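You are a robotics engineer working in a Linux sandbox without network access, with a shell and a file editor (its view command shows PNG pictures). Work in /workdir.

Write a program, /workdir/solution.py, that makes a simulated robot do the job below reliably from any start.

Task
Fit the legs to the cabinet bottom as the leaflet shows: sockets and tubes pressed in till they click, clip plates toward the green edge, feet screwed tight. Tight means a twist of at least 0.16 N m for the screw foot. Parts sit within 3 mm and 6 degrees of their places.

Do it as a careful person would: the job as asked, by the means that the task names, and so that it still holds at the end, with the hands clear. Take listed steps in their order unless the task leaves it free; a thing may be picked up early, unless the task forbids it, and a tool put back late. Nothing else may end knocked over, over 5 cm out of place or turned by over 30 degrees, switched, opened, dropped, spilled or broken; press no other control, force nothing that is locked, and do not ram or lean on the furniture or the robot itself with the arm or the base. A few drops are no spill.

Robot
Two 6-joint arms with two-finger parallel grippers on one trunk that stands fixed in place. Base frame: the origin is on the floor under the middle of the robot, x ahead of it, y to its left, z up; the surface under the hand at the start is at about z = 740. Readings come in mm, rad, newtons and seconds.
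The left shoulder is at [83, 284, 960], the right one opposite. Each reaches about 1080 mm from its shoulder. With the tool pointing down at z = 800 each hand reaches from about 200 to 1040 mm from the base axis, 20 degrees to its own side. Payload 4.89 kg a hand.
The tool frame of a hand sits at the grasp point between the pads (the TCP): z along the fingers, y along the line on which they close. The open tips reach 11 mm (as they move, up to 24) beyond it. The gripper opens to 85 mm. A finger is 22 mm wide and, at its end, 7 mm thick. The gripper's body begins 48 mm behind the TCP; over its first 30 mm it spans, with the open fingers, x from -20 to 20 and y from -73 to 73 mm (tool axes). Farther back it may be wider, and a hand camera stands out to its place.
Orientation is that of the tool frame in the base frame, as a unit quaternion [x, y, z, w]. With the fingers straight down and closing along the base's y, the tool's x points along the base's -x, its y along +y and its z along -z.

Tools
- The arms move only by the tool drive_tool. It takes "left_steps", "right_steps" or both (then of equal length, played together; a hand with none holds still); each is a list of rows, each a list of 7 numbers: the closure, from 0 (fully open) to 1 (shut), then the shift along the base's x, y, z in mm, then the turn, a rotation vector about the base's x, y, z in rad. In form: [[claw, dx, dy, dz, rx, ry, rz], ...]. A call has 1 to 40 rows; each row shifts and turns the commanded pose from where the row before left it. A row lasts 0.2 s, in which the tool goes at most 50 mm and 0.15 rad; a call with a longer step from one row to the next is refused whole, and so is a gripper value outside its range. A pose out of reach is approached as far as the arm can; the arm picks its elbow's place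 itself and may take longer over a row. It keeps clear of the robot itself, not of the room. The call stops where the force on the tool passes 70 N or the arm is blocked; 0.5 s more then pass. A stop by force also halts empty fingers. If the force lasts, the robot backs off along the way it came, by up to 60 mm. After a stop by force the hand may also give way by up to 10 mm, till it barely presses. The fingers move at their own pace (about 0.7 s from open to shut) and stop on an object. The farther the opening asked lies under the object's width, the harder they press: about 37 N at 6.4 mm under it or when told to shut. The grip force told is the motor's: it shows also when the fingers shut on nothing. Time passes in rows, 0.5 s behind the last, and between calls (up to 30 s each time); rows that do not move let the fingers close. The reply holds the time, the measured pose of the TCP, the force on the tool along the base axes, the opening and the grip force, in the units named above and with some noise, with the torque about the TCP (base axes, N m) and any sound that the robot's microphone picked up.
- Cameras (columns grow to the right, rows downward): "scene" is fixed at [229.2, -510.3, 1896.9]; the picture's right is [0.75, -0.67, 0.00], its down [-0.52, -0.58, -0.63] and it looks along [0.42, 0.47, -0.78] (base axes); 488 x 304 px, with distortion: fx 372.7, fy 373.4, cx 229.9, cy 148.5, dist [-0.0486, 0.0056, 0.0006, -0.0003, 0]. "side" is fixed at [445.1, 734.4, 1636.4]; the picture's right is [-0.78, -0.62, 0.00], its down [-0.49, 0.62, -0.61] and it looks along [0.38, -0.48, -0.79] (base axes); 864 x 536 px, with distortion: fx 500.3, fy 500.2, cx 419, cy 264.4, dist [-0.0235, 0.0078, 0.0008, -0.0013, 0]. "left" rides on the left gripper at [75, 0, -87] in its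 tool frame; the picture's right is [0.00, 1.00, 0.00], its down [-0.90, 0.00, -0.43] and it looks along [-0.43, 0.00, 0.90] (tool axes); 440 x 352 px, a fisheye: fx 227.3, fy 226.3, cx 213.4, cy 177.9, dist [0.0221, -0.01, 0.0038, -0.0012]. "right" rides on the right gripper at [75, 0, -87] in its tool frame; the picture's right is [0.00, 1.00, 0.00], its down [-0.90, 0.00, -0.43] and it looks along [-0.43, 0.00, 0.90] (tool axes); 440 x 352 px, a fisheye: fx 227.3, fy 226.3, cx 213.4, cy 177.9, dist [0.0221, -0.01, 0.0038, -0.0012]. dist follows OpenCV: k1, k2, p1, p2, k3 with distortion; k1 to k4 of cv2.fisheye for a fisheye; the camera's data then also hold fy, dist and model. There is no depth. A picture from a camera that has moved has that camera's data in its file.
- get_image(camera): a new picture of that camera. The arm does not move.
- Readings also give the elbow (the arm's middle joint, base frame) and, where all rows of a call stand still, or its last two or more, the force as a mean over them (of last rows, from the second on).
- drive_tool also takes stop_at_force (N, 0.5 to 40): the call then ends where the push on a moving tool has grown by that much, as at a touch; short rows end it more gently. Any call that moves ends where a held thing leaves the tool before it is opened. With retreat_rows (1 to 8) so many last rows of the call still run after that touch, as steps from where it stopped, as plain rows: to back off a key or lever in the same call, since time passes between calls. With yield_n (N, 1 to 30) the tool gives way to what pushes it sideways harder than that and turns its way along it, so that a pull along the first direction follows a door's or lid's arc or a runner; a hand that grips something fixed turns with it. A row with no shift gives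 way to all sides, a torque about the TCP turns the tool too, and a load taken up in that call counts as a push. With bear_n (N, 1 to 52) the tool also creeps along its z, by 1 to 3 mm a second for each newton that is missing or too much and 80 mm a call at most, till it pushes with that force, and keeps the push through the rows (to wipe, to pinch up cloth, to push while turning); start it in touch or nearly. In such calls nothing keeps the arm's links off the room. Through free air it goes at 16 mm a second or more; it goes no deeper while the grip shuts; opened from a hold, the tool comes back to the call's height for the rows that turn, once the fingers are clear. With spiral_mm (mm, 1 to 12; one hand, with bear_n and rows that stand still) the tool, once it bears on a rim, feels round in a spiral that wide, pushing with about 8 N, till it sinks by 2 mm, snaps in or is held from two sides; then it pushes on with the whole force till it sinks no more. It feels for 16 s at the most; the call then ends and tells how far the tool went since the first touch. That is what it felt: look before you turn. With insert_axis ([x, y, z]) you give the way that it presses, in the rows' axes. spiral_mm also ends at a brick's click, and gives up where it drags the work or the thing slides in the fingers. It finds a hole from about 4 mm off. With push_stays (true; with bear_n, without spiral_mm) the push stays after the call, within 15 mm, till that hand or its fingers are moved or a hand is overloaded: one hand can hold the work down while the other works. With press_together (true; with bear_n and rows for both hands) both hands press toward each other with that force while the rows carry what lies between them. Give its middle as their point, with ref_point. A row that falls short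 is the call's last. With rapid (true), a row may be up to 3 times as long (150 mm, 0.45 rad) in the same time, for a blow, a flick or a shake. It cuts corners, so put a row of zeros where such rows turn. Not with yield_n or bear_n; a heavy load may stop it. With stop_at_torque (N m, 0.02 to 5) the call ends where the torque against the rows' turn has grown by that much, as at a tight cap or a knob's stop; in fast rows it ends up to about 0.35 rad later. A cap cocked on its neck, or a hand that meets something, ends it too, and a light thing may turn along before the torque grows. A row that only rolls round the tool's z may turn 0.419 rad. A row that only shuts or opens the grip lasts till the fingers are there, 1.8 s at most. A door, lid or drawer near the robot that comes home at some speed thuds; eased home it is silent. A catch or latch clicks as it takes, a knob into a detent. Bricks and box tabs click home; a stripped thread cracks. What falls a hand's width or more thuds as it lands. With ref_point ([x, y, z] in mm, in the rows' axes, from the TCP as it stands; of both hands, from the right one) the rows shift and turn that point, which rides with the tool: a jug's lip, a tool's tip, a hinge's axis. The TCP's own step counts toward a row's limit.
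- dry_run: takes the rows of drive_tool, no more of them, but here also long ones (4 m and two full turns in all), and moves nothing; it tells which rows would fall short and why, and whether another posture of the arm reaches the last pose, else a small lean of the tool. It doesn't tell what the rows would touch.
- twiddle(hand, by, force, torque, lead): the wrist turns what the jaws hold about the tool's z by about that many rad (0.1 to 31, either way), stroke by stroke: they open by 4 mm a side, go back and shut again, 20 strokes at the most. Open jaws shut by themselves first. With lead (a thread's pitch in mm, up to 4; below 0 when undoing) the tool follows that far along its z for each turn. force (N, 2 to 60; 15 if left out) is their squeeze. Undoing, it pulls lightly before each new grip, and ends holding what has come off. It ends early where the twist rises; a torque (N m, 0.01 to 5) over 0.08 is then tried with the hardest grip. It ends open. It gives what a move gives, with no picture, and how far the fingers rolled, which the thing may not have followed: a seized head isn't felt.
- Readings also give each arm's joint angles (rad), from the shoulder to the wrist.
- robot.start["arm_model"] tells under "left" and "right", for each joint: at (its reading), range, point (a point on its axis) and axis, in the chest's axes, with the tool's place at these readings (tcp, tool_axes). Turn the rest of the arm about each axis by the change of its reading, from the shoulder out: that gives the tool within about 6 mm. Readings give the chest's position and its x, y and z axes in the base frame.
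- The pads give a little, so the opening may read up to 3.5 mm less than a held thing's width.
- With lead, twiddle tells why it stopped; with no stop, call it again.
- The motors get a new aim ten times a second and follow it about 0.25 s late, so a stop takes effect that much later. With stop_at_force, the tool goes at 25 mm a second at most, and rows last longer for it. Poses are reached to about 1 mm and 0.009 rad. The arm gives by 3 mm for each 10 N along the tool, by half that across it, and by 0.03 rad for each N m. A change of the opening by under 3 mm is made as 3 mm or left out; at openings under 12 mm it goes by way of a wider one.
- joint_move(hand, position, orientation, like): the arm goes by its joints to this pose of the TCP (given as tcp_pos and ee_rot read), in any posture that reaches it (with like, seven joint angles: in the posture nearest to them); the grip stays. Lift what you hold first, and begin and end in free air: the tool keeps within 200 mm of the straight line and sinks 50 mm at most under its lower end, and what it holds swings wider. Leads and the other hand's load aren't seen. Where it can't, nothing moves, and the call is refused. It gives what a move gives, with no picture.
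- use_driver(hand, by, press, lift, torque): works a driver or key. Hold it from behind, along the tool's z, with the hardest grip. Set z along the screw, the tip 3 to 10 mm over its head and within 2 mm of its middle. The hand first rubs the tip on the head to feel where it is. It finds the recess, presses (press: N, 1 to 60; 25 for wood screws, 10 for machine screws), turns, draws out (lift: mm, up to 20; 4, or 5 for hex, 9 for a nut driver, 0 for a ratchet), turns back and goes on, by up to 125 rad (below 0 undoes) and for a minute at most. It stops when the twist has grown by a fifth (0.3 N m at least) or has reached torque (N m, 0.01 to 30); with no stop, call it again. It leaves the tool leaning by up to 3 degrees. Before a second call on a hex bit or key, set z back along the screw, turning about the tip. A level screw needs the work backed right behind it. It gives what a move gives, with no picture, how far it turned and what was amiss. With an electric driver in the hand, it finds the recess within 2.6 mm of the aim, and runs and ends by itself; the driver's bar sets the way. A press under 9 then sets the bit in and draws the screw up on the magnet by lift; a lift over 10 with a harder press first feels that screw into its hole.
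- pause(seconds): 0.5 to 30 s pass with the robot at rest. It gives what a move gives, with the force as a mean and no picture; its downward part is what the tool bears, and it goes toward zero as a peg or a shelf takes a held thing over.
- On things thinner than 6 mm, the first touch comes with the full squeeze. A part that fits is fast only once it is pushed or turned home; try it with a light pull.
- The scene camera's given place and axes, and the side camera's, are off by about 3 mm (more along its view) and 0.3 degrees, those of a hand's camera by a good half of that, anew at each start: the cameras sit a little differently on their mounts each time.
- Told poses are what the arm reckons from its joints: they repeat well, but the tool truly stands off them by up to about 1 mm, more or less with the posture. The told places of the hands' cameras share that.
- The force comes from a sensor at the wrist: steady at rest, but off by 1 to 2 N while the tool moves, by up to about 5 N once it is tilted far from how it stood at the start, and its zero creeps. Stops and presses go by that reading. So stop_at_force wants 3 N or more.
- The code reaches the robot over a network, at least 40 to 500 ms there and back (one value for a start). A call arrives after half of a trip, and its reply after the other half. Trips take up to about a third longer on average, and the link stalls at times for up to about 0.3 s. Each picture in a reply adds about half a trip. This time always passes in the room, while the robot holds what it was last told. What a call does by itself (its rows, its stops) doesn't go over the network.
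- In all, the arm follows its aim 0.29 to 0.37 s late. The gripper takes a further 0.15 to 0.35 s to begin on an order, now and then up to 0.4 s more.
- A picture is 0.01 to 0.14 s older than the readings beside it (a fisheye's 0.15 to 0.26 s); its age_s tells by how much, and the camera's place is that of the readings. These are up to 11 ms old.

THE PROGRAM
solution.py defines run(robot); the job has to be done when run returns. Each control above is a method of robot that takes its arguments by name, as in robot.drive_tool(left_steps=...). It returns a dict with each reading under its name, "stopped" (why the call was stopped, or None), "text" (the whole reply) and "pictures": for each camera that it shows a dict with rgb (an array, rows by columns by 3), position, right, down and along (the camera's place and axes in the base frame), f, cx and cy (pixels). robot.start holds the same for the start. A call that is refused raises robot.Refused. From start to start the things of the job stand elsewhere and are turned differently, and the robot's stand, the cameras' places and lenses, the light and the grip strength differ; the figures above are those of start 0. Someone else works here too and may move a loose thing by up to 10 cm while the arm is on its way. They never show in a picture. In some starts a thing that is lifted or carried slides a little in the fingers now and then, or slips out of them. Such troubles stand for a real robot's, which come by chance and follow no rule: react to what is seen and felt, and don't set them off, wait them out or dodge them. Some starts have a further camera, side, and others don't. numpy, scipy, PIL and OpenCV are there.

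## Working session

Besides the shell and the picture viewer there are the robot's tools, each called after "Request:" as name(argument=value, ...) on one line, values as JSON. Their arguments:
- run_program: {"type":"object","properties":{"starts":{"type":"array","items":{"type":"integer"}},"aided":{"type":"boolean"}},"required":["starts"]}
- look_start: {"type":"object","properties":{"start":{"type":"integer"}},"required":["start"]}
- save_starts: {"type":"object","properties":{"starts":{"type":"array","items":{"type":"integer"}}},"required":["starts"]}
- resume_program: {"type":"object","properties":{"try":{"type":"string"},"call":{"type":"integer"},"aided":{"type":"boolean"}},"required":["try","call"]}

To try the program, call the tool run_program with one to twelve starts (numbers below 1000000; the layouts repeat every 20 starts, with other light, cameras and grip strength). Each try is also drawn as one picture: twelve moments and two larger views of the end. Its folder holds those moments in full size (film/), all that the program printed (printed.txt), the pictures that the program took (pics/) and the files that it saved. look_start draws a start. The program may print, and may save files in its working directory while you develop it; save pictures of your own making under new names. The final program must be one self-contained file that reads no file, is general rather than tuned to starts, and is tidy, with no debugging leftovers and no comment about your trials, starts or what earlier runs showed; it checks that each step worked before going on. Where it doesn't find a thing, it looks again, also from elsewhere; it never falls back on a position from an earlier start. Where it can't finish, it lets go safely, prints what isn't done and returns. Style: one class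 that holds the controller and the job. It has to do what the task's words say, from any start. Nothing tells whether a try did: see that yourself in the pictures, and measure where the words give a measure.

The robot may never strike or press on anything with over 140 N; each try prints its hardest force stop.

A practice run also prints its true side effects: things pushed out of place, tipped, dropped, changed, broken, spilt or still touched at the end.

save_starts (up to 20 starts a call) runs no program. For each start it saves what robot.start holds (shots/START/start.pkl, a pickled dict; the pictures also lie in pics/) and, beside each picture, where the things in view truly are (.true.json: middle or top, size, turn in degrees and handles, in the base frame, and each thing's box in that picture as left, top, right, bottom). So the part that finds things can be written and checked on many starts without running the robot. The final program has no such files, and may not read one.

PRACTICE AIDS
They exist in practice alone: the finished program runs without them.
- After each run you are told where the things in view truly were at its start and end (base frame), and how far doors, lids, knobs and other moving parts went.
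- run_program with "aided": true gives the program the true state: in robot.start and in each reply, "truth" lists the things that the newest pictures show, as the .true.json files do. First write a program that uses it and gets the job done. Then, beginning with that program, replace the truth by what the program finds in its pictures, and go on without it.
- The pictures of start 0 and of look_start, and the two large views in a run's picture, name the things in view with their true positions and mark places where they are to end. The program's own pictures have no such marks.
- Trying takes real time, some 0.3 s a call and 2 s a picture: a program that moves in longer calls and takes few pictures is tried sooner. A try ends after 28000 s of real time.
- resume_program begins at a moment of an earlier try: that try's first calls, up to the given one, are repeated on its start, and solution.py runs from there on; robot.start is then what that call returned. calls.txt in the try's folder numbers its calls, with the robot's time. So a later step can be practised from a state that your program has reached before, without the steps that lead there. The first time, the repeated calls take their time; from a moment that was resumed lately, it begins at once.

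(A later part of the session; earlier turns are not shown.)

```bash
cd /workdir && cat src/20_see.py src/30_panel.py src/40_parts.py
```

```text
    # ------------------------------------------------------------------ pictures

    @staticmethod
    def camera_axes(picture):
        u, _, v = np.linalg.svd(np.array([picture["right"], picture["down"], picture["along"]], float).T)
        return u @ v

    def make_view(self, hand, picture):
        """Wraps a hand camera's picture with its calibrated place and the maps that the searches use."""
        arm = self.arms[hand]
        tool = self.camera_axes(picture) @ self.camera_axes(CAMERA_MOUNT).T
        tcp = np.asarray(picture["position"], float) - tool @ CAMERA_MOUNT["position"]
        view = SimpleNamespace(picture=picture, tool=tool, tcp=tcp, origin=tcp + tool @ arm.mount,
                               axes=self.camera_axes(picture))
        rgb = cv2.GaussianBlur(np.asarray(picture["rgb"], np.float32), (0, 0), 0.7)
        rows, columns = np.indices(rgb.shape[:2])
        view.lit = np.hypot(columns - picture["cx"], rows - picture["cy"]) < 1.07 * picture["f"]
        view.seen = view.lit & ~self.paint(view, self.jaws(tcp, tool, arm.opening), 4)
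        red, green, blue = np.moveaxis(rgb, 2, 0)
        woody = view.seen & (red > 1.25 * blue) & (red > green) & (red > 0.55 * np.percentile(red[view.seen], 95))
        if woody.sum() > 3000:
            arm.wood = np.median(rgb[woody], axis=0)
        red, green, blue = np.moveaxis(rgb / arm.wood.astype(np.float32), 2, 0)
        view.light = (red + green) / 2
        view.warm = (1.45 * red - blue) / 0.45
        view.wood = (blue < 1.15 * red) & (red > 0.45) & (green < 1.1 * red)
        view.green = (green > 1.3 * red) & (green > 0.93 * blue) & (green > 0.3)
        bare = np.maximum((view.warm - 0.25) / 0.35, (view.light - 0.95) / 0.15)
        view.solid = np.clip(1 - bare, 0, 1)
        return view

    @staticmethod
    def project(view, points):
        lens, local = view.picture, (points - view.origin) @ view.axes
        radius = np.maximum(np.hypot(local[..., 0], local[..., 1]), 1e-9)
        angle = np.arctan2(radius, local[..., 2])
        bent = angle * np.polyval([*lens["dist"][3::-1], 1], np.minimum(angle, 1.3) ** 2)
        return local[..., :2] * (bent / radius)[..., None] * [lens["f"], lens["fy"]] + [lens["cx"], lens["cy"]]

    @staticmethod
    def on_level(view, pixels, height):
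        """Where the rays through these pixels meet a level plane."""
        lens = view.picture
        flat = (pixels - [lens["cx"], lens["cy"]]) / [lens["f"], lens["fy"]]
        bent = angle = np.maximum(np.linalg.norm(flat, axis=-1, keepdims=True), 1e-9)
        for _ in range(6):
            angle = bent / np.polyval([*lens["dist"][3::-1], 1], angle ** 2)
        rays = np.concatenate([flat * np.sin(angle) / bent, np.cos(angle)], -1) @ view.axes.T
        return view.origin + rays * (height - view.origin[2]) / np.minimum(rays[..., 2:], -1e-3)

    @staticmethod
    def sample(image, pixels):
        grid = pixels.reshape(len(pixels), -1, 2).astype(np.float32)
        values = cv2.remap(np.asarray(image, np.float32), grid[..., 0], grid[..., 1], cv2.INTER_LINEAR)
        return values.reshape(pixels.shape[:-1])

    def paint(self, view, thing, margin):
        """The pixels that a thing covers, widened by a margin."""
        mask = np.zeros(view.lit.shape, np.uint8)
        for box in thing.shape:
            corners = self.corners(box, 16)
            bottom, top = np.split(corners, 2)
            points = np.vstack([corners, (bottom + top) / 2]) @ thing.rot.T + thing.pos
            cv2.fillConvexPoly(mask, cv2.convexHull(self.project(view, points).round().astype(np.int32)), 1)
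        return cv2.dilate(mask, cv2.getStructuringElement(cv2.MORPH_ELLIPSE, (2 * margin + 1,) * 2)) > 0

    def outline(self, view, thing):
        """Points on a thing's silhouette, about 3 pixels apart, with their pixels and outward normals."""
        eye = (view.origin - thing.pos) @ thing.rot
        ahead = (self.middle(thing) - view.origin) @ thing.rot
        ahead /= np.linalg.norm(ahead)
        across = np.cross(view.axes[:, 1] @ thing.rot, ahead)
        across /= np.linalg.norm(across)
        basis = np.stack([across, np.cross(ahead, across), ahead], 1)

        def flatten(points):
            local = (points - eye) @ basis
            return view.picture["f"] * local[:, :2] / np.maximum(local[:, 2:], 1.0)

        points, tangents, owners, hulls = [], [], [], []
        for number, box in enumerate(thing.shape):
            corners = self.corners(box)
            ring = corners[cv2.convexHull(flatten(corners).astype(np.float32), returnPoints=False)[:, 0]]
            flat = flatten(ring)
            edges, steps = np.roll(flat, -1, 0) - flat, np.roll(ring, -1, 0) - ring
            lengths = np.maximum(np.linalg.norm(edges, axis=1), 1e-6)
            normals = np.stack([edges[:, 1], -edges[:, 0]], 1) / lengths[:, None]
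            hulls.append((normals, (normals * flat).sum(1)))
            ends = np.cumsum(lengths)
            marks = np.arange(1.5, ends[-1], max(3.0, ends[-1] / 400))
            edge = np.searchsorted(ends, marks)
            points.append(ring[edge] + steps[edge] * (1 - (ends[edge] - marks) / lengths[edge])[:, None])
            tangents.append(steps[edge] / lengths[edge, None])
            owners.append(np.full(len(edge), number))
        points, tangents, owners = np.vstack(points), np.vstack(tangents), np.concatenate(owners)
        flat, keep = flatten(points), np.ones(len(points), bool)
        for number, (normals, offsets) in enumerate(hulls):
            keep &= (owners == number) | ((flat @ normals.T - offsets).max(1) > np.where(owners < number, -0.3, 0.3))
        points, tangents = points[keep] @ thing.rot.T + thing.pos, tangents[keep] @ thing.rot.T
        pixels = self.project(view, points)
        along = self.project(view, points + 0.1 * tangents) - pixels
        return points, pixels, np.stack([along[:, 1], -along[:, 0]], 1) / np.linalg.norm(along, axis=1)[:, None]

    def find_edges(self, image, pixels, normals, reach):
        """For each outline point the way along its normal to the best step from dark to light, and its size."""
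        steps = np.arange(-reach - 1.5, reach + 1.6, 0.5)
        profiles = self.sample(image, pixels[:, None] + steps[:, None] * normals[:, None])
        rise, where = profiles[:, 4:] - profiles[:, :-4], steps[2:-2]
        peaks = (rise[:, 1:-1] >= rise[:, :-2]) & (rise[:, 1:-1] > rise[:, 2:])
        best = (rise[:, 1:-1] * peaks * np.exp(-0.5 * (where[1:-1] / reach) ** 2)).argmax(1)
        row = np.arange(len(best))
        before, peak, after = rise[row, best], rise[row, best + 1], rise[row, best + 2]
        shift = 0.25 * (after - before) / np.maximum(2 * peak - before - after, 1e-6)
        return where[best + 1] + np.clip(shift, -0.5, 0.5), peak * peaks[row, best]

    def fit(self, thing, views, freedom, reaches=(6, 4, 3, 2, 2)):
        """Moves a thing till its silhouette lies on the edges in the views; returns the share that does.

        Each row of freedom is a way that it may move (shift, turn), as large as that move is likely to be."""
        freedom = np.asarray(freedom, float)
        total, share = np.zeros(len(freedom) + 1), 0.0
        for reach in reaches:
            centre = self.middle(thing)
            slopes, misses, sizes = [], [], []
            for view in views:
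                points, pixels, normals = self.outline(view, thing)
                seen = self.sample(view.seen, pixels) > 0.99
                if seen.sum() < 8:
                    continue
                points, pixels, normals = points[seen], pixels[seen], normals[seen]
                image = view.light + view.warm if thing.kind == "clip" else view.light
                miss, size = self.find_edges(image, pixels, normals, reach)
                moves = freedom[:, None, :3] + np.cross(freedom[:, None, 3:], points - centre)
                slope = ((self.project(view, points + 0.01 * moves) - pixels) * normals).sum(2).T / 0.01
                slopes.append(np.column_stack([slope, np.full(len(slope), EDGE_BIAS)]))
                misses.append(miss - total[-1] * EDGE_BIAS)
                sizes.append(size)
            if not slopes:
                return 0.0
            slope, miss, size = np.vstack(slopes), np.concatenate(misses), np.concatenate(sizes)
            trust, step = np.clip((size - 0.03) / 0.1, 0, 1), np.zeros(len(total))
            for width in (reach, reach / 2, reach / 4):
                weight = trust / (1 + ((miss - slope @ step) / width) ** 2) ** 2
                step = np.linalg.solve(slope.T * weight @ slope + np.eye(len(total)), slope.T * weight @ miss - total)
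            total += step
            move = step[:-1] @ freedom
            turn = Rotation.from_rotvec(move[3:]).as_matrix()
            thing.pos, thing.rot = centre + turn @ (thing.pos - centre) + move[:3], turn @ thing.rot
            share = float(np.mean(trust * np.exp(-((miss - slope @ step) / 0.9) ** 2)))
            thing.bias = total[-1] * EDGE_BIAS
        return share

    def calibrate(self, hand, views):
        """Finds how the camera sits on the hand from where its pictures show the open fingertips."""
        arm, first = self.arms[hand], views[0]
        tips, links = (self.jaws(first.tcp, first.tool, arm.opening) for _ in range(2))
        tips.shape, links.shape = tips.shape[:4], links.shape[4:]
        seen = first.lit & ~self.paint(first, links, 10)
        stack = [SimpleNamespace(**{**vars(first), "seen": seen, "light": view.light}) for view in views]
        share = self.fit(tips, stack, 2.0 * np.eye(6)[:3], (12, 8, 5, 3, 2, 2))
        if share > 0.4:
            arm.mount = (first.origin - tips.pos) @ first.tool
        self.dbg = tips, stack[0]
        return share

    # ------------------------------------------------------------------ the panel

    def hole_marks(self, view):
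        """Pixel centres of the small dark dots on white ground."""
        ground = cv2.morphologyEx(view.light, cv2.MORPH_CLOSE, cv2.getStructuringElement(cv2.MORPH_ELLIPSE, (19, 19)))
        depth = 1 - view.light / np.maximum(ground, 0.05)
        count, labels, stats, _ = cv2.connectedComponentsWithStats(((depth > 0.17) & view.seen).astype(np.uint8))
        marks = []
        for label in range(1, count):
            left, top, width, height, area = stats[label]
            if min(left, top) < 3 or max(width, height) > 24 or area < max(5, 0.55 * width * height):
                continue
            window = np.s_[top - 3:top + height + 3, left - 3:left + width + 3]
            own = labels[window] == label
            if not view.seen[window].all() or np.any(labels[window][~own]) or depth[window].max() < 0.28:
                continue
            weight = np.clip(depth[window] / depth[window].max() - 0.3, 0, 0.4) * own
            rows, columns = np.indices(weight.shape)
            marks.append([np.average(columns, weights=weight) + left - 3, np.average(rows, weights=weight) + top - 3])
        return np.reshape(marks, (-1, 2))

    def find_panel(self, views):
        """Places the panel by its green edge: the line that most green lies on, with white on one side of it."""
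        points = np.vstack([self.on_level(view, np.argwhere(view.green & view.seen)[:, ::-1].astype(float),
                                          self.table + PANEL_THICKNESS) for view in views])
        points = points[np.linalg.norm(points[:, :2], axis=1) < 1400]
        if len(points) < 150:
            return False
        on_line = np.zeros(len(points), bool)
        for yaw in np.arange(0, 180, 0.5) * DEG:
            bins = np.round((points @ self.about_z(yaw)[:, 0] + 1400) / 4).astype(int)
            near = np.abs(bins - np.convolve(np.bincount(bins), np.ones(3), "same").argmax()) <= 2
            on_line = near if near.sum() > on_line.sum() else on_line
        points = points[on_line]
        along = np.r_[np.linalg.svd(points[:, :2] - points[:, :2].mean(0), full_matrices=False)[2][0], 0]
        marks = np.sort(points @ along)
        counts = np.searchsorted(marks, marks + 2 * PANEL_HALF[1] + 6) - np.arange(len(marks))
        low, high = marks[counts.argmax()], marks[counts.argmax() + counts.max() - 1]
        if high - low < 2 * PANEL_HALF[1] - 25:
            return False
        edge = points.mean(0) + along * ((low + high) / 2 - points.mean(0) @ along)
        strip = edge + np.linspace(-220, 220, 23)[:, None] * along
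        back = max((np.cross(along, UP), np.cross(UP, along)), key=lambda way: np.nanmean(
            self.stack_views(views, strip + 35 * way, [view.light - view.warm for view in views])))
        self.panel = self.make("panel", edge + back * (PANEL_HALF[0] - GREEN_WIDTH / 2),
                               self.about_z(np.arctan2(back[1], back[0])))
        return True

    def match_holes(self, views, spots, freedom, gates):
        """Moves the panel till the holes at these spots lie on the dots in the views; returns how many do.

        Freedom is how far it is likely to be off in x, y, z and yaw."""
        holes = np.array([[*(spot + peg), 0] for spot in spots for peg in PEG_PATTERN])
        marks, total, matched = [self.hole_marks(view) for view in views], np.zeros(4), 0
        for gate in gates:
            points = holes @ self.panel.rot.T + self.panel.pos
            pivot, slopes, misses = points.mean(0), [], []
            for view, dots in zip(views, marks):
                for dot, point in zip(dots, self.on_level(view, dots, pivot[2])):
                    hole = points[np.linalg.norm(points - point, axis=1).argmin()]
                    if np.linalg.norm(hole - point) < gate:
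                        moves = np.vstack([np.eye(3), np.cross(UP, hole - pivot)]) * np.array(freedom)[:, None]
                        slopes.append((self.project(view, hole + 0.01 * moves) - self.project(view, hole)).T / 0.01)
                        misses.append(dot - self.project(view, hole))
            matched = len(slopes)
            if matched < 2:
                return 0
            slope, miss = np.vstack(slopes) / 0.4, np.concatenate(misses) / 0.4
            step = np.linalg.solve(slope.T @ slope + np.eye(4), slope.T @ miss - total)
            total += step
            turn = self.about_z(step[3] * freedom[3])
            self.panel.pos = pivot + turn @ (self.panel.pos - pivot) + step[:3] * freedom[:3]
            self.panel.rot = turn @ self.panel.rot
        return matched

    # ------------------------------------------------------------------ the table and what is on it

    def floor_under(self, points):
        """Height of the panel or the table under these points."""
        on_panel = np.all(np.abs((points - self.panel.pos) @ self.panel.rot)[..., :2] < PANEL_HALF, axis=-1)
        return np.where(on_panel, self.panel.pos[2], self.table)

    def grid(self, centre, half, cell):
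        x, y = np.meshgrid(*(np.arange(-h, h, cell) + c for c, h in zip(centre, half)), indexing="ij")
        points = np.stack([x, y, 0 * x], -1)
        points[..., 2] = self.floor_under(points)
        return points

    def stack_views(self, views, points, images):
        """What each view's image holds at these points; NaN where the view doesn't show them."""
        layers = []
        for view, image in zip(views, images):
            pixels = self.project(view, points)
            layers.append(np.where(self.sample(view.seen, pixels) > 0.99, self.sample(image, pixels), np.nan))
        return np.array(layers)

    def map_room(self, views):
        """Finds the table's extent and the leaflet; the arms keep out of the unknown room beside the table."""
        points = self.grid(self.panel.pos[:2], (600, 900), 5.0)
        wood = (self.stack_views(views, points, [view.wood for view in views]) > 0.9).any(0)
        flat = cv2.medianBlur((wood | (self.distance(self.panel, points) < 10)).astype(np.uint8), 5)
        labels = cv2.connectedComponents(flat)[1]
        top = labels == labels[labels.shape[0] // 2, labels.shape[1] // 2]
        self.table_span = np.array([np.percentile([row[mask, axis][end] for row, mask in zip(rows, masks) if mask.any()], 50 - 25 * side)
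                                    for end, side in ((0, 1), (-1, -1))
                                    for axis, rows, masks in ((0, points.swapaxes(0, 1), top.T), (1, points, top))]).reshape(2, 2)
        (near, right), (far, left) = self.table_span
        self.walls = [self.make("wall", [(near + far) / 2, y, self.table], np.eye(3),
                                [(0, 0, 0, (far - near) / 2 + 150, 200, 0, -300, 1000)])
                      for y in (right - WALL_ROOM - 200, left + WALL_ROOM + 200)]
        inside = np.all((points[..., :2] > self.table_span[0] + 10) & (points[..., :2] < self.table_span[1] - 10), -1)
        covered = inside & ~top & (self.distance(self.panel, points) > 10)
        bulk = cv2.morphologyEx(covered.astype(np.uint8), cv2.MORPH_OPEN, np.ones((7, 7)))
        count, labels, stats, _ = cv2.connectedComponentsWithStats(bulk)
        self.stands = []
        self.dbg = covered, wood
        for label in range(1, count):
            if stats[label, cv2.CC_STAT_AREA] * 25 < 30000:
                continue
            blob = labels == label
            front = np.array([column[mask][0] for column, mask in zip(points.swapaxes(0, 1), blob.T) if mask.any()])
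            core = front[len(front) // 5:-len(front) // 5]
            rot = self.about_z(-np.arctan(np.polyfit(core[:, 1], core[:, 0], 1)[0]))
            local = (points[blob] - core.mean(0)) @ rot
            sides = np.percentile(local[local[:, 0] < 60, 1], [0, 100])
            lean = Rotation.from_rotvec([0, LEAFLET_LEAN, 0]).as_matrix()
            self.stands.append(self.make("leaflet", core.mean(0), rot @ lean,
                                         [(100, sides.mean(), 0, 106, np.ptp(sides) / 2 + 8, 0, -20, LEAFLET_HEIGHT)]))

    def rest_poses(self, kind):
        """The ways in which a part may rest on a level top, as parts resting about the origin."""
        yaws = {"socket": np.arange(0, 90, 15), "clip": np.arange(0, 360, 15)}.get(kind, [0])
        poses = [self.make(kind, [0, 0, 0], self.about_z(yaw * DEG)) for yaw in yaws]
        if kind == "tube":
            for yaw in np.arange(0, 180, 12) * DEG:
                rot = self.about_z(yaw) @ Rotation.from_rotvec([0, np.pi / 2, 0]).as_matrix()
                poses.append(self.make(kind, 16.6 * UP - 62 * rot[:, 2], rot))
        return poses

    def on_top(self, thing, shift, turn):
        """The freedom of a thing that rests on a level top."""
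        round_about_up = thing.kind in ("tube", "foot") and abs(thing.rot[2, 2]) > 0.9
        return np.diag([shift, shift, 0.7, 0, 0, 0 if round_about_up else turn])[[0, 1, 2, 5]]

    def propose(self, views, points, kinds):
        """Parts that may stand on this grid, by how well the space that is solid in all views matches them."""
        cell = points[1, 0, 0] - points[0, 0, 0]
        solid = [view.solid for view in views]
        slices = {z: np.fmin.reduce(self.stack_views(views, points + z * UP, solid)) for z in (13, 30, 70, 110)}
        grey = self.stack_views(views, points + 17 * UP, [view.solid * np.clip(view.light / 0.25 - 1.5, 0, 1) for view in views])
        grey = np.nansum(grey, 0) / np.maximum(np.isfinite(grey).sum(0), 1)
        offsets = np.arange(-30, 31) * cell
        patch = np.stack([*np.meshgrid(offsets, offsets, indexing="ij"), np.zeros((61, 61))], -1)
        free = np.all((points[..., :2] > self.table_span[0] + 10) & (points[..., :2] < self.table_span[1] - 10), -1)
        for stand in self.stands:
            free &= self.distance(stand, points) > 5
        found = []
        for kind in kinds:
            poses, scores = self.rest_poses(kind), []
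            for pose in poses:
                levels = []
                for z, image in ({17: grey} if kind == "clip" else slices).items():
                    gap = self.distance(pose, patch + z * UP)
                    core, band = gap < 0, (gap > 4) & (gap < 10)
                    if core.any():
                        kernel = core / core.sum() - 0.7 * band / band.sum()
                        levels.append(cv2.filter2D(np.nan_to_num(image).astype(np.float32), -1, kernel.astype(np.float32)))
                scores.append(np.mean(levels, 0))
            for group in {round(pose.rot[2, 2]) for pose in poses}:
                members = [i for i, pose in enumerate(poses) if round(pose.rot[2, 2]) == group]
                stack = np.array([scores[i] for i in members])
                best = stack.max(0) * free
                peaks = (best == cv2.dilate(best, np.ones((13, 13)))) & (best > (0.12 if kind == "clip" else 0.42))
                for i, j in sorted(np.argwhere(peaks), key=lambda at: -best[at[0], at[1]])[:16]:
                    pose = poses[members[stack[:, i, j].argmax()]]
                    found.append(self.make(kind, points[i, j] + pose.pos, pose.rot))
                    found[-1].score = best[i, j]
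        return found

    def near_views(self, thing, views):
        """The few views that show a thing best."""
        def cost(view):
            middle = self.middle(thing)
            hidden = self.sample(view.seen, self.project(view, middle[None]))[0] < 0.99
            return np.linalg.norm(middle - view.origin) + 1000 * hidden
        return [view for view in sorted(views, key=cost)[:4] if cost(view) < 600]

    def find_parts(self, views, centre, half, kinds=tuple(SEAT)):
        """The loose parts that the views show about this centre."""
        candidates = self.propose(views, self.grid(centre[:2], half, 2.5), kinds)
        for thing in candidates:
            thing.share = self.fit(thing, self.near_views(thing, views), self.on_top(thing, 5, 0.2))
        self.dbg = candidates
        found = []
        for thing in sorted(candidates, key=lambda thing: -thing.share):
            if thing.share > 0.4 and all(np.linalg.norm((self.middle(thing) - self.middle(other))[:2]) > 32 for other in found):
                found.append(thing)
        return found
```

```bash
cd /workdir && cat src/50_plan.py src/60_move.py
```

```text
    # ------------------------------------------------------------------ planning

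    def seated(self, kind, leg, height=None):
        """A part as it sits on a leg, or at another height over the panel on that leg's axis."""
        local = [*leg.spot, SEAT[kind] if height is None else height]
        return self.make(kind, self.panel.pos + self.panel.rot @ local, self.panel.rot)

    def hand_spheres(self, opening):
        """Spheres (x, y, z, radius) that cover the hand, in its tool frame."""
        gap, tip, outer = opening / 2, self.tip_reach(opening), 54 + 0.22 * opening
        quarter = [(7.5, gap + 3.5, tip - 3.5, 3.5), (2.5, gap + 3.5, tip - 3.5, 3.5), (5.5, gap + 5.5, tip - 13, 5.5),
                   (5.5, gap + 5.5, tip - 23, 5.5), (5.5, gap + 6, tip - 33, 6), (7, gap + 8, tip - 45, 9),
                   (12, gap / 2 + 10, -55, 8), (5, (gap + outer) / 2, -52, 11), (5, outer - 10, -56, 11),
                   (5, outer - 14, -80, 13), (8, 9, -60, 12), (6, 24, -70, 15)]
        spheres = [(x * a, y * b, z, radius) for x, y, z, radius in quarter for a in (-1, 1) for b in (-1, 1)]
        return np.array(spheres + [(0, 0, -110, 42), (0, 0, -150, 42), (0, 0, -195, 44), (82, 0, -100, 24),
                                   (54, 0, -104, 20), (-42, -9, -101, 22), (-42, 9, -101, 22)])

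    def posture(self, hand, poses):
        """The reach that is left at these poses (below 0 where they can't be taken) and spheres along the arm."""
        arm, tool = self.arms[hand], self.tool_axes(poses)
        wrist = poses[:, :3] - arm.length * tool[:, :, 2] - arm.base
        radius = np.maximum(np.hypot(wrist[:, 0], wrist[:, 1]), 200)
        azimuth = np.arctan2(wrist[:, 1], wrist[:, 0]) - np.arcsin(arm.offset / radius)
        normal = np.stack([-np.sin(azimuth), np.cos(azimuth), 0 * azimuth], 1)
        link = np.cross(tool[:, :, 2], normal)
        bend = np.maximum(np.linalg.norm(link, axis=1), 1e-6)
        link /= bend[:, None]
        joint = wrist - arm.link * link - arm.offset * normal
        span = np.linalg.norm(joint, axis=1)
        roll = np.arctan2(-(link * tool[:, :, 1]).sum(1), -(link * tool[:, :, 0]).sum(1))
        roll = poses[:, 3] - azimuth + self.wrap(roll - poses[:, 3] + azimuth)
        slack = np.minimum(arm.upper + arm.fore - span, span - 220)
        slack = np.where((np.abs(roll) < arm.roll_limit - 0.12) & (bend > 0.45), slack, -1.0)
        along = (arm.upper ** 2 - arm.fore ** 2 + span ** 2) / (2 * span)
        rise = np.sqrt(np.maximum(arm.upper ** 2 - along ** 2, 0))
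        elbow = (along[:, None] * joint + rise[:, None] * np.cross(joint, normal)) / span[:, None]
        centres = [wrist, wrist - arm.link * link, joint + 0.45 * arm.offset * normal, joint - 0.1 * arm.offset * normal]
        centres += [joint + (elbow - joint) * share for share in (0.2, 0.4, 0.6, 0.8, 1.0)]
        return slack, np.stack(centres, 1) + arm.base, np.array([54, 50, 42, 41, 40, 40, 42, 48, 60])

    def clearance(self, hand, poses, opening, held=None, loose=None):
        """The least gap from arm, hand and held part to the cell at each pose, and the reach that is left."""
        poses = np.reshape(poses, (-1, 5))
        slack, centres, radii = self.posture(hand, poses)
        spheres = self.hand_spheres(opening)
        if held is not None:
            points = np.vstack([self.corners(box, 8) for box in held.shape])
            points = np.vstack([points, points * [1, 1, 0.5]]) @ held.rot.T + held.pos
            spheres = np.vstack([spheres, np.column_stack([points, np.ones(len(points))])])
        centres = np.hstack([centres, poses[:, None, :3] + spheres[:, :3] @ self.tool_axes(poses).swapaxes(1, 2)])
        radii = np.broadcast_to(np.r_[radii, spheres[:, 3]], centres.shape[:2])
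        gaps = centres[..., 2] - self.table - radii + FLOOR_BONUS
        if self.panel is not None:
            above = centres[..., 2] - radii > self.panel.pos[2]
            gaps = np.minimum(gaps, self.distance(self.panel, centres) - radii + FLOOR_BONUS * above)
        for thing in self.walls + self.stands:
            gaps = np.minimum(gaps, self.distance(thing, centres) - radii)
        fitted = [self.seated(kind, leg) for leg in self.legs for kind in leg.fitted]
        for thing in fitted + (self.loose if loose is None else loose):
            near = np.linalg.norm(centres - self.middle(thing), axis=2) - radii < 100
            gaps[near] = np.minimum(gaps[near], self.distance(thing, centres[near]) - radii[near])
        return gaps.min(1), slack

    @staticmethod
    def strain(gap, slack):
        """What it costs to come this close to things and to the end of the arm's reach."""
        cost = np.maximum(14 - gap, 0) ** 2 / 40 + np.maximum(28 - slack, 0) ** 2 / 100
        return np.where((gap > LEAST_GAP) & (slack > LEAST_SLACK), cost, np.inf)

    @staticmethod
    def line(start, end, step, turn=0.125):
        """Poses from the start (left out) to the end, in steps of at most this length and turn."""
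        change = end - start
        count = int(np.ceil(max(np.linalg.norm(change[:3]) / step, np.hypot(*change[3:]) / turn, 1e-6)))
        return start + change * np.arange(1, count + 1)[:, None] / count

    def shifted(self, pose, shift=(0, 0, 0), back=0.0):
        """A pose moved by a shift, and back along its own fingers."""
        moved = np.array(pose, float)
        moved[..., :3] += np.asarray(shift) - back * self.tool_axes(moved)[..., 2]
        return moved

    def route(self, hand, goal):
        """Corner poses of the lowest clear way to a goal: up, across and down."""
        arm = self.arms[hand]
        start, (gap, slack) = arm.pose, self.clearance(hand, [arm.pose, goal], arm.opening, arm.held)
        if slack[1] < LEAST_SLACK / 2 or gap[1] < min(gap[0], 1):
            return None
        home = np.r_[arm.base[0] + 560, arm.base[1] * 0.2 if hand == "right" else arm.base[1]]
        for room in (TRAVEL_GAP, LEAST_GAP):
            for pull in (0, 0.15, 0.5):
                for rise in (0, 15, 30, 50, 75, 100, 130, 170, 220):
                    height = max(start[2], goal[2]) + rise
                    ends = [np.r_[pose[:2], height, pose[3:]] for pose in (start, goal)]
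                    inner = [np.r_[pose[:2] + pull * (home - pose[:2]), pose[2:]] for pose in ends]
                    for corners in ([ends[0], *inner, ends[1], goal], [*inner, goal])[:2 if pull else 1]:
                        stretches = [self.line(a, b, 12) for a, b in zip([start] + corners, corners)]
                        needs = [min(room, gap[0] - 1)] + [room] * (len(corners) - 2) + [min(room, gap[1] - 1)]
                        gaps, slack = self.clearance(hand, np.vstack(stretches), arm.opening, arm.held)
                        if slack[1:].min() > LEAST_SLACK / 2 and np.all(gaps > np.repeat(needs, [len(s) for s in stretches])):
                            return corners
        return None

    def grasps(self, part, grip):
        """Hand poses that take a part: the jaws close across its axis, the fingertips stay off what is under them."""
        axis = part.rot[:, 2]
        lying = axis[2] ** 2 < 0.5
        way, step = (axis, np.pi) if lying else (part.rot[:, 0], grip.step)
        yaws = self.wrap(np.arctan2(way[1], way[0]) + grip.yaw, step) + step * np.arange(-20, 21)
        anchor = part.pos + part.rot @ grip.anchor
        floor = max(self.floor_under(anchor), 0 if lying else part.pos[2] + grip.ledge) + TIP_GAP
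        poses = np.array([[*anchor, yaw, pitch] for yaw in yaws[np.abs(yaws) < 3.6] for pitch in GRASP_PITCHES])
        bite = np.minimum(grip.bite, (anchor[2] - floor - 11 * np.abs(np.sin(poses[:, 4]))) / np.cos(poses[:, 4]))
        poses[:, :3] += (bite - self.tip_reach(grip.width))[:, None] * self.tool_axes(poses)[:, :, 2]
        return poses[bite > -2]

    def in_hand(self, part, tcp, tool):
        return self.make(part.kind, (part.pos - tcp) @ tool, tool.T @ part.rot)

    def in_room(self, held, tcp, tool):
        return self.make(held.kind, tcp + tool @ held.pos, tool @ held.rot)

    def holds_at(self, held, target):
        """Hand poses that stand the held part upright at a target, in each turn that is as good as the target's."""
        pitch = np.arctan2(-held.rot[0, 2], -held.rot[2, 2])
        level = self.tool_axes(np.array([0, 0, 0, 0, pitch])) @ held.rot
        step = 2 * np.pi if held.kind == "clip" else GRIPS[held.kind].step
        yaw = np.arctan2(target.rot[1, 0], target.rot[0, 0]) - np.arctan2(level[1, 0], level[0, 0])
        yaws = self.wrap(yaw, step) + step * np.arange(-20, 21)
        poses = np.array([[*target.pos, yaw, pitch] for yaw in yaws[np.abs(yaws) < 3.6]])
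        poses[:, :3] -= self.tool_axes(poses) @ held.pos
        return poses

    def best_hold(self, hand, held, width, target, rise, loose=None):
        """The cost and the hand pose of the best way to lower the held part by that much onto a target."""
        poses = self.holds_at(held, target)
        if abs(poses[0, 4]) > MOST_PITCH:
            return np.inf, poses[0]
        samples = [self.shifted(poses, share * rise * UP) for share in (0, 0.25, 0.5, 0.75, 1)]
        gap, slack = self.clearance(hand, samples, width, None, loose)
        cost = self.strain(gap.reshape(5, -1).min(0), slack.reshape(5, -1).min(0))
        gap, slack = self.clearance(hand, [poses, self.shifted(poses, back=LEAVE)], width + RELEASE, None, loose)
        cost += 0.3 * self.strain(gap.reshape(2, -1).min(0), slack.reshape(2, -1).min(0))
        heading = np.arctan2(*(target.pos - self.arms[hand].base)[1::-1]) / 2
        cost += (poses[:, 3] - heading) ** 2 + (poses[0, 4] / 0.35) ** 2
        return cost.min(), poses[cost.argmin()]

    def best_grasp(self, hand, part, grip, target, rise):
        """The cheapest plan to take a part so that it can be lowered onto a target; its cost is endless if none."""
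        poses = self.grasps(part, grip)
        others = [thing for thing in self.loose if thing is not part]
        ways = []
        for spare, penalty in ((26, 0.0), (13, 1.0)):
            opening = min(grip.width + spare, FULL_OPENING)
            samples = [self.shifted(poses, back=back) for back in np.linspace(0, APPROACH, 5)]
            gap, slack = self.clearance(hand, samples, opening, None, others)
            own = self.clearance(hand, samples, opening, None, [part])[0]
            gap = np.where(own > 1.5, gap, -1).reshape(5, -1).min(0)
            lifted = self.clearance(hand, self.shifted(poses, LIFT * UP), grip.width, None, others)
            cost = self.strain(np.minimum(gap, lifted[0]), np.minimum(slack.reshape(5, -1).min(0), lifted[1]))
            cost += penalty + 0.4 * poses[:, 3] ** 2 + (poses[:, 4] / 0.5) ** 2 + (poses[:, 4] < 0)
            ways += [(c, pose, opening) for c, pose in zip(cost, poses) if np.isfinite(c)]
        plan, holds = SimpleNamespace(hand=hand, part=part, grip=grip, cost=np.inf, pose=None, opening=None), {}
        for cost, pose, opening in sorted(ways, key=lambda way: way[0]):
            if cost >= plan.cost:
                break
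            held = self.in_hand(part, pose[:3], self.tool_axes(pose))
            key = tuple(np.round(np.r_[held.rot[:, 2], held.rot[:, 0] * (part.kind == "clip")], 2))
            if key not in holds:
                holds[key] = self.best_hold(hand, held, grip.width, target, rise, others)[0]
            if cost + holds[key] < plan.cost:
                plan.cost, plan.pose, plan.opening = cost + holds[key], pose, opening
        return plan

    # ------------------------------------------------------------------ moving

    def reading(self, hand):
        """The measured TCP and tool axes, in the frame that the hand's pictures are told in."""
        return (self.reply[hand + "_tcp_pos"] - self.arms[hand].bias,
                Rotation.from_quat(self.reply[hand + "_ee_rot"]).as_matrix())

    def take_aim(self, hand):
        """Takes the measured pose for the commanded one, which the next rows start from."""
        arm = self.arms[hand]
        arm.aim = tcp, tool = self.reading(hand)
        yaw = arm.pose[3] + self.wrap(np.arctan2(-tool[0, 1], tool[1, 1]) - arm.pose[3])
        arm.pose = np.r_[tcp, yaw, np.arctan2(-tool[2, 0], -tool[2, 2])]

    def drive(self, hand, poses, still=0, **options):
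        """Plays poses as rows, then rows that stand still; returns whether that was stopped early."""
        arm, rows = self.arms[hand], []
        for pose in poses:
            tcp, tool = pose[:3], self.tool_axes(pose)
            rows.append([arm.claw, *(tcp - arm.aim[0]), *Rotation.from_matrix(tool @ arm.aim[1].T).as_rotvec()])
            arm.aim = tcp, tool
        rows += [[arm.claw] + [0.0] * 6] * still
        for first in range(0, len(rows), 40):
            steps = np.array(rows[first:first + 40]).tolist()
            self.reply = self.robot.drive_tool(**{hand + "_steps": steps}, **options)
            arm.opening = self.reply[hand + "_width"]
            if self.reply["stopped"] or "out of reach" in self.reply["text"]:
                self.take_aim(hand)
                if arm.held is not None and not self.holds(hand):
                    raise RuntimeError(f"the {arm.held.kind} slipped out of the {hand} hand")
                if not self.reply["stopped"]:
                    raise RuntimeError(f"the {hand} hand fell short of a pose")
                return True
        if len(poses):
            arm.pose = np.array(poses[-1])
        return False

    def holds(self, hand):
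        arm = self.arms[hand]
        return arm.held is not None and abs(arm.opening - arm.held_width) < 4 and self.reply[hand + "_gripper_force"] > 8

    def move(self, hand, *corners):
        """Goes through free air along straight lines, with a rest at each corner, and makes sure that it arrived."""
        arm = self.arms[hand]
        for _ in range(3):
            poses, start = [], arm.pose
            for corner in corners:
                if np.abs(corner - start).max() > 1e-6:
                    poses += [*self.line(start, corner, 44), corner, corner]
                start = corner
            if self.drive(hand, poses + [start]):
                raise RuntimeError(f"the {hand} hand was stopped on its way: {self.reply['stopped']}")
            tcp, tool = self.reading(hand)
            turn = Rotation.from_matrix(tool @ arm.aim[1].T).as_rotvec()
            if np.linalg.norm(tcp - arm.aim[0]) < 1.6 and np.linalg.norm(turn) < 0.014:
                arm.aim = (arm.aim[0] + 0.3 * (tcp - arm.aim[0]), Rotation.from_rotvec(0.3 * turn).as_matrix() @ arm.aim[1])
                return
            self.take_aim(hand)
            corners = corners[-1:]

    def travel(self, hand, *goals):
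        """Goes to the first of these poses that there is a clear way to."""
        for goal in goals:
            corners = self.route(hand, goal)
            if corners is not None:
                return self.move(hand, *corners)
        raise RuntimeError(f"the {hand} hand has no clear way")

    def force(self, hand):
        return np.array(self.reply[hand + "_contact_force"], float)

    def feel(self, hand, goal, step):
        """Goes straight toward a pose in steps of this length; returns whether a touch ended that."""
        arm = self.arms[hand]
        start, way = arm.pose, goal - arm.pose
        touched = self.drive(hand, self.line(start, goal, step, 0.03), 2, stop_at_force=TOUCH)
        if touched and "row's line" in self.reply["text"]:
            arm.pose = start + way * np.clip((arm.pose - start)[:3] @ way[:3] / max(way[:3] @ way[:3], 1e-6), 0, 1)
            arm.aim = arm.pose[:3], self.tool_axes(arm.pose)
        return touched

    def lower(self, hand, drop, step):
        """Goes down by this shift, giving way to what pushes sideways; returns whether it came to bear on something."""
        arm, idle = self.arms[hand], self.force(hand)
        goal, stalls = self.shifted(arm.pose, drop), 0
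        while stalls < 2:
            height = arm.pose[2]
            if not self.feel(hand, goal, step):
                return False
            push = (self.force(hand) - idle) * [1, 1, 0]
            if np.linalg.norm(push) < 1.2:
                break
            give = push / max(SIDE_STIFFNESS, np.linalg.norm(push))
            goal = self.shifted(goal, give)
            self.drive(hand, [self.shifted(arm.pose, give)], 2)
            stalls += height - arm.pose[2] < 0.8
        return True

    def bear_down(self, hand, force, **options):
        """Presses straight down with this force; returns whether something clicked."""
        self.drive(hand, [], 10, bear_n=force, insert_axis=[0, 0, -1], **options)
        self.take_aim(hand)
        return "snap" in self.reply["text"] or "click" in self.reply["text"]

    def set_opening(self, hand, opening):
        self.arms[hand].claw = float(np.clip(1 - opening / FULL_OPENING, 0, 1))
        self.drive(hand, [], 3)

    def release(self, hand):
        """Opens the jaws a little and draws them back along the fingers."""
        arm = self.arms[hand]
        arm.held = None
        self.set_opening(hand, arm.opening + RELEASE)
        self.move(hand, self.shifted(arm.pose, back=LEAVE))

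    def park(self, hand):
        """Takes a hand up and back from the table, to its own side."""
        arm = self.arms[hand]
        if not arm.parked:
            side = 1 if hand == "left" else -1
            self.travel(hand, np.array([self.panel.pos[0] - 290, self.panel.pos[1] + side * 325, self.table + 300, 0, 0]))
            arm.parked = True

    def use(self, hand):
        """Makes room for one hand to work."""
        self.park(HANDS[hand == "left"])
        self.arms[hand].parked = False

    def look(self, hand):
        """A new picture of a hand's camera. Its place also tells the steady error of the hand's readings."""
        arm = self.arms[hand]
        view = self.make_view(hand, self.robot.get_image(camera=hand)["pictures"][hand])
        arm.pictures += 1
        change = (self.reading(hand)[0] - view.tcp) * max(1 / arm.pictures, 0.2)
        arm.bias, arm.aim = arm.bias + change, (arm.aim[0] - change, arm.aim[1])
        return view

    def look_from(self, hand, pose):
        """A picture from a pose, or from as near to it as there is a way."""
        inward = (self.panel.pos - (120, 0, 0) - pose[:3]) * [1, 1, 0]
        self.travel(hand, *(self.shifted(pose, pull * inward) for pull in (0, 0.1, 0.2, 0.35, 0.5)), self.arms[hand].pose)
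        return self.look(hand)
```

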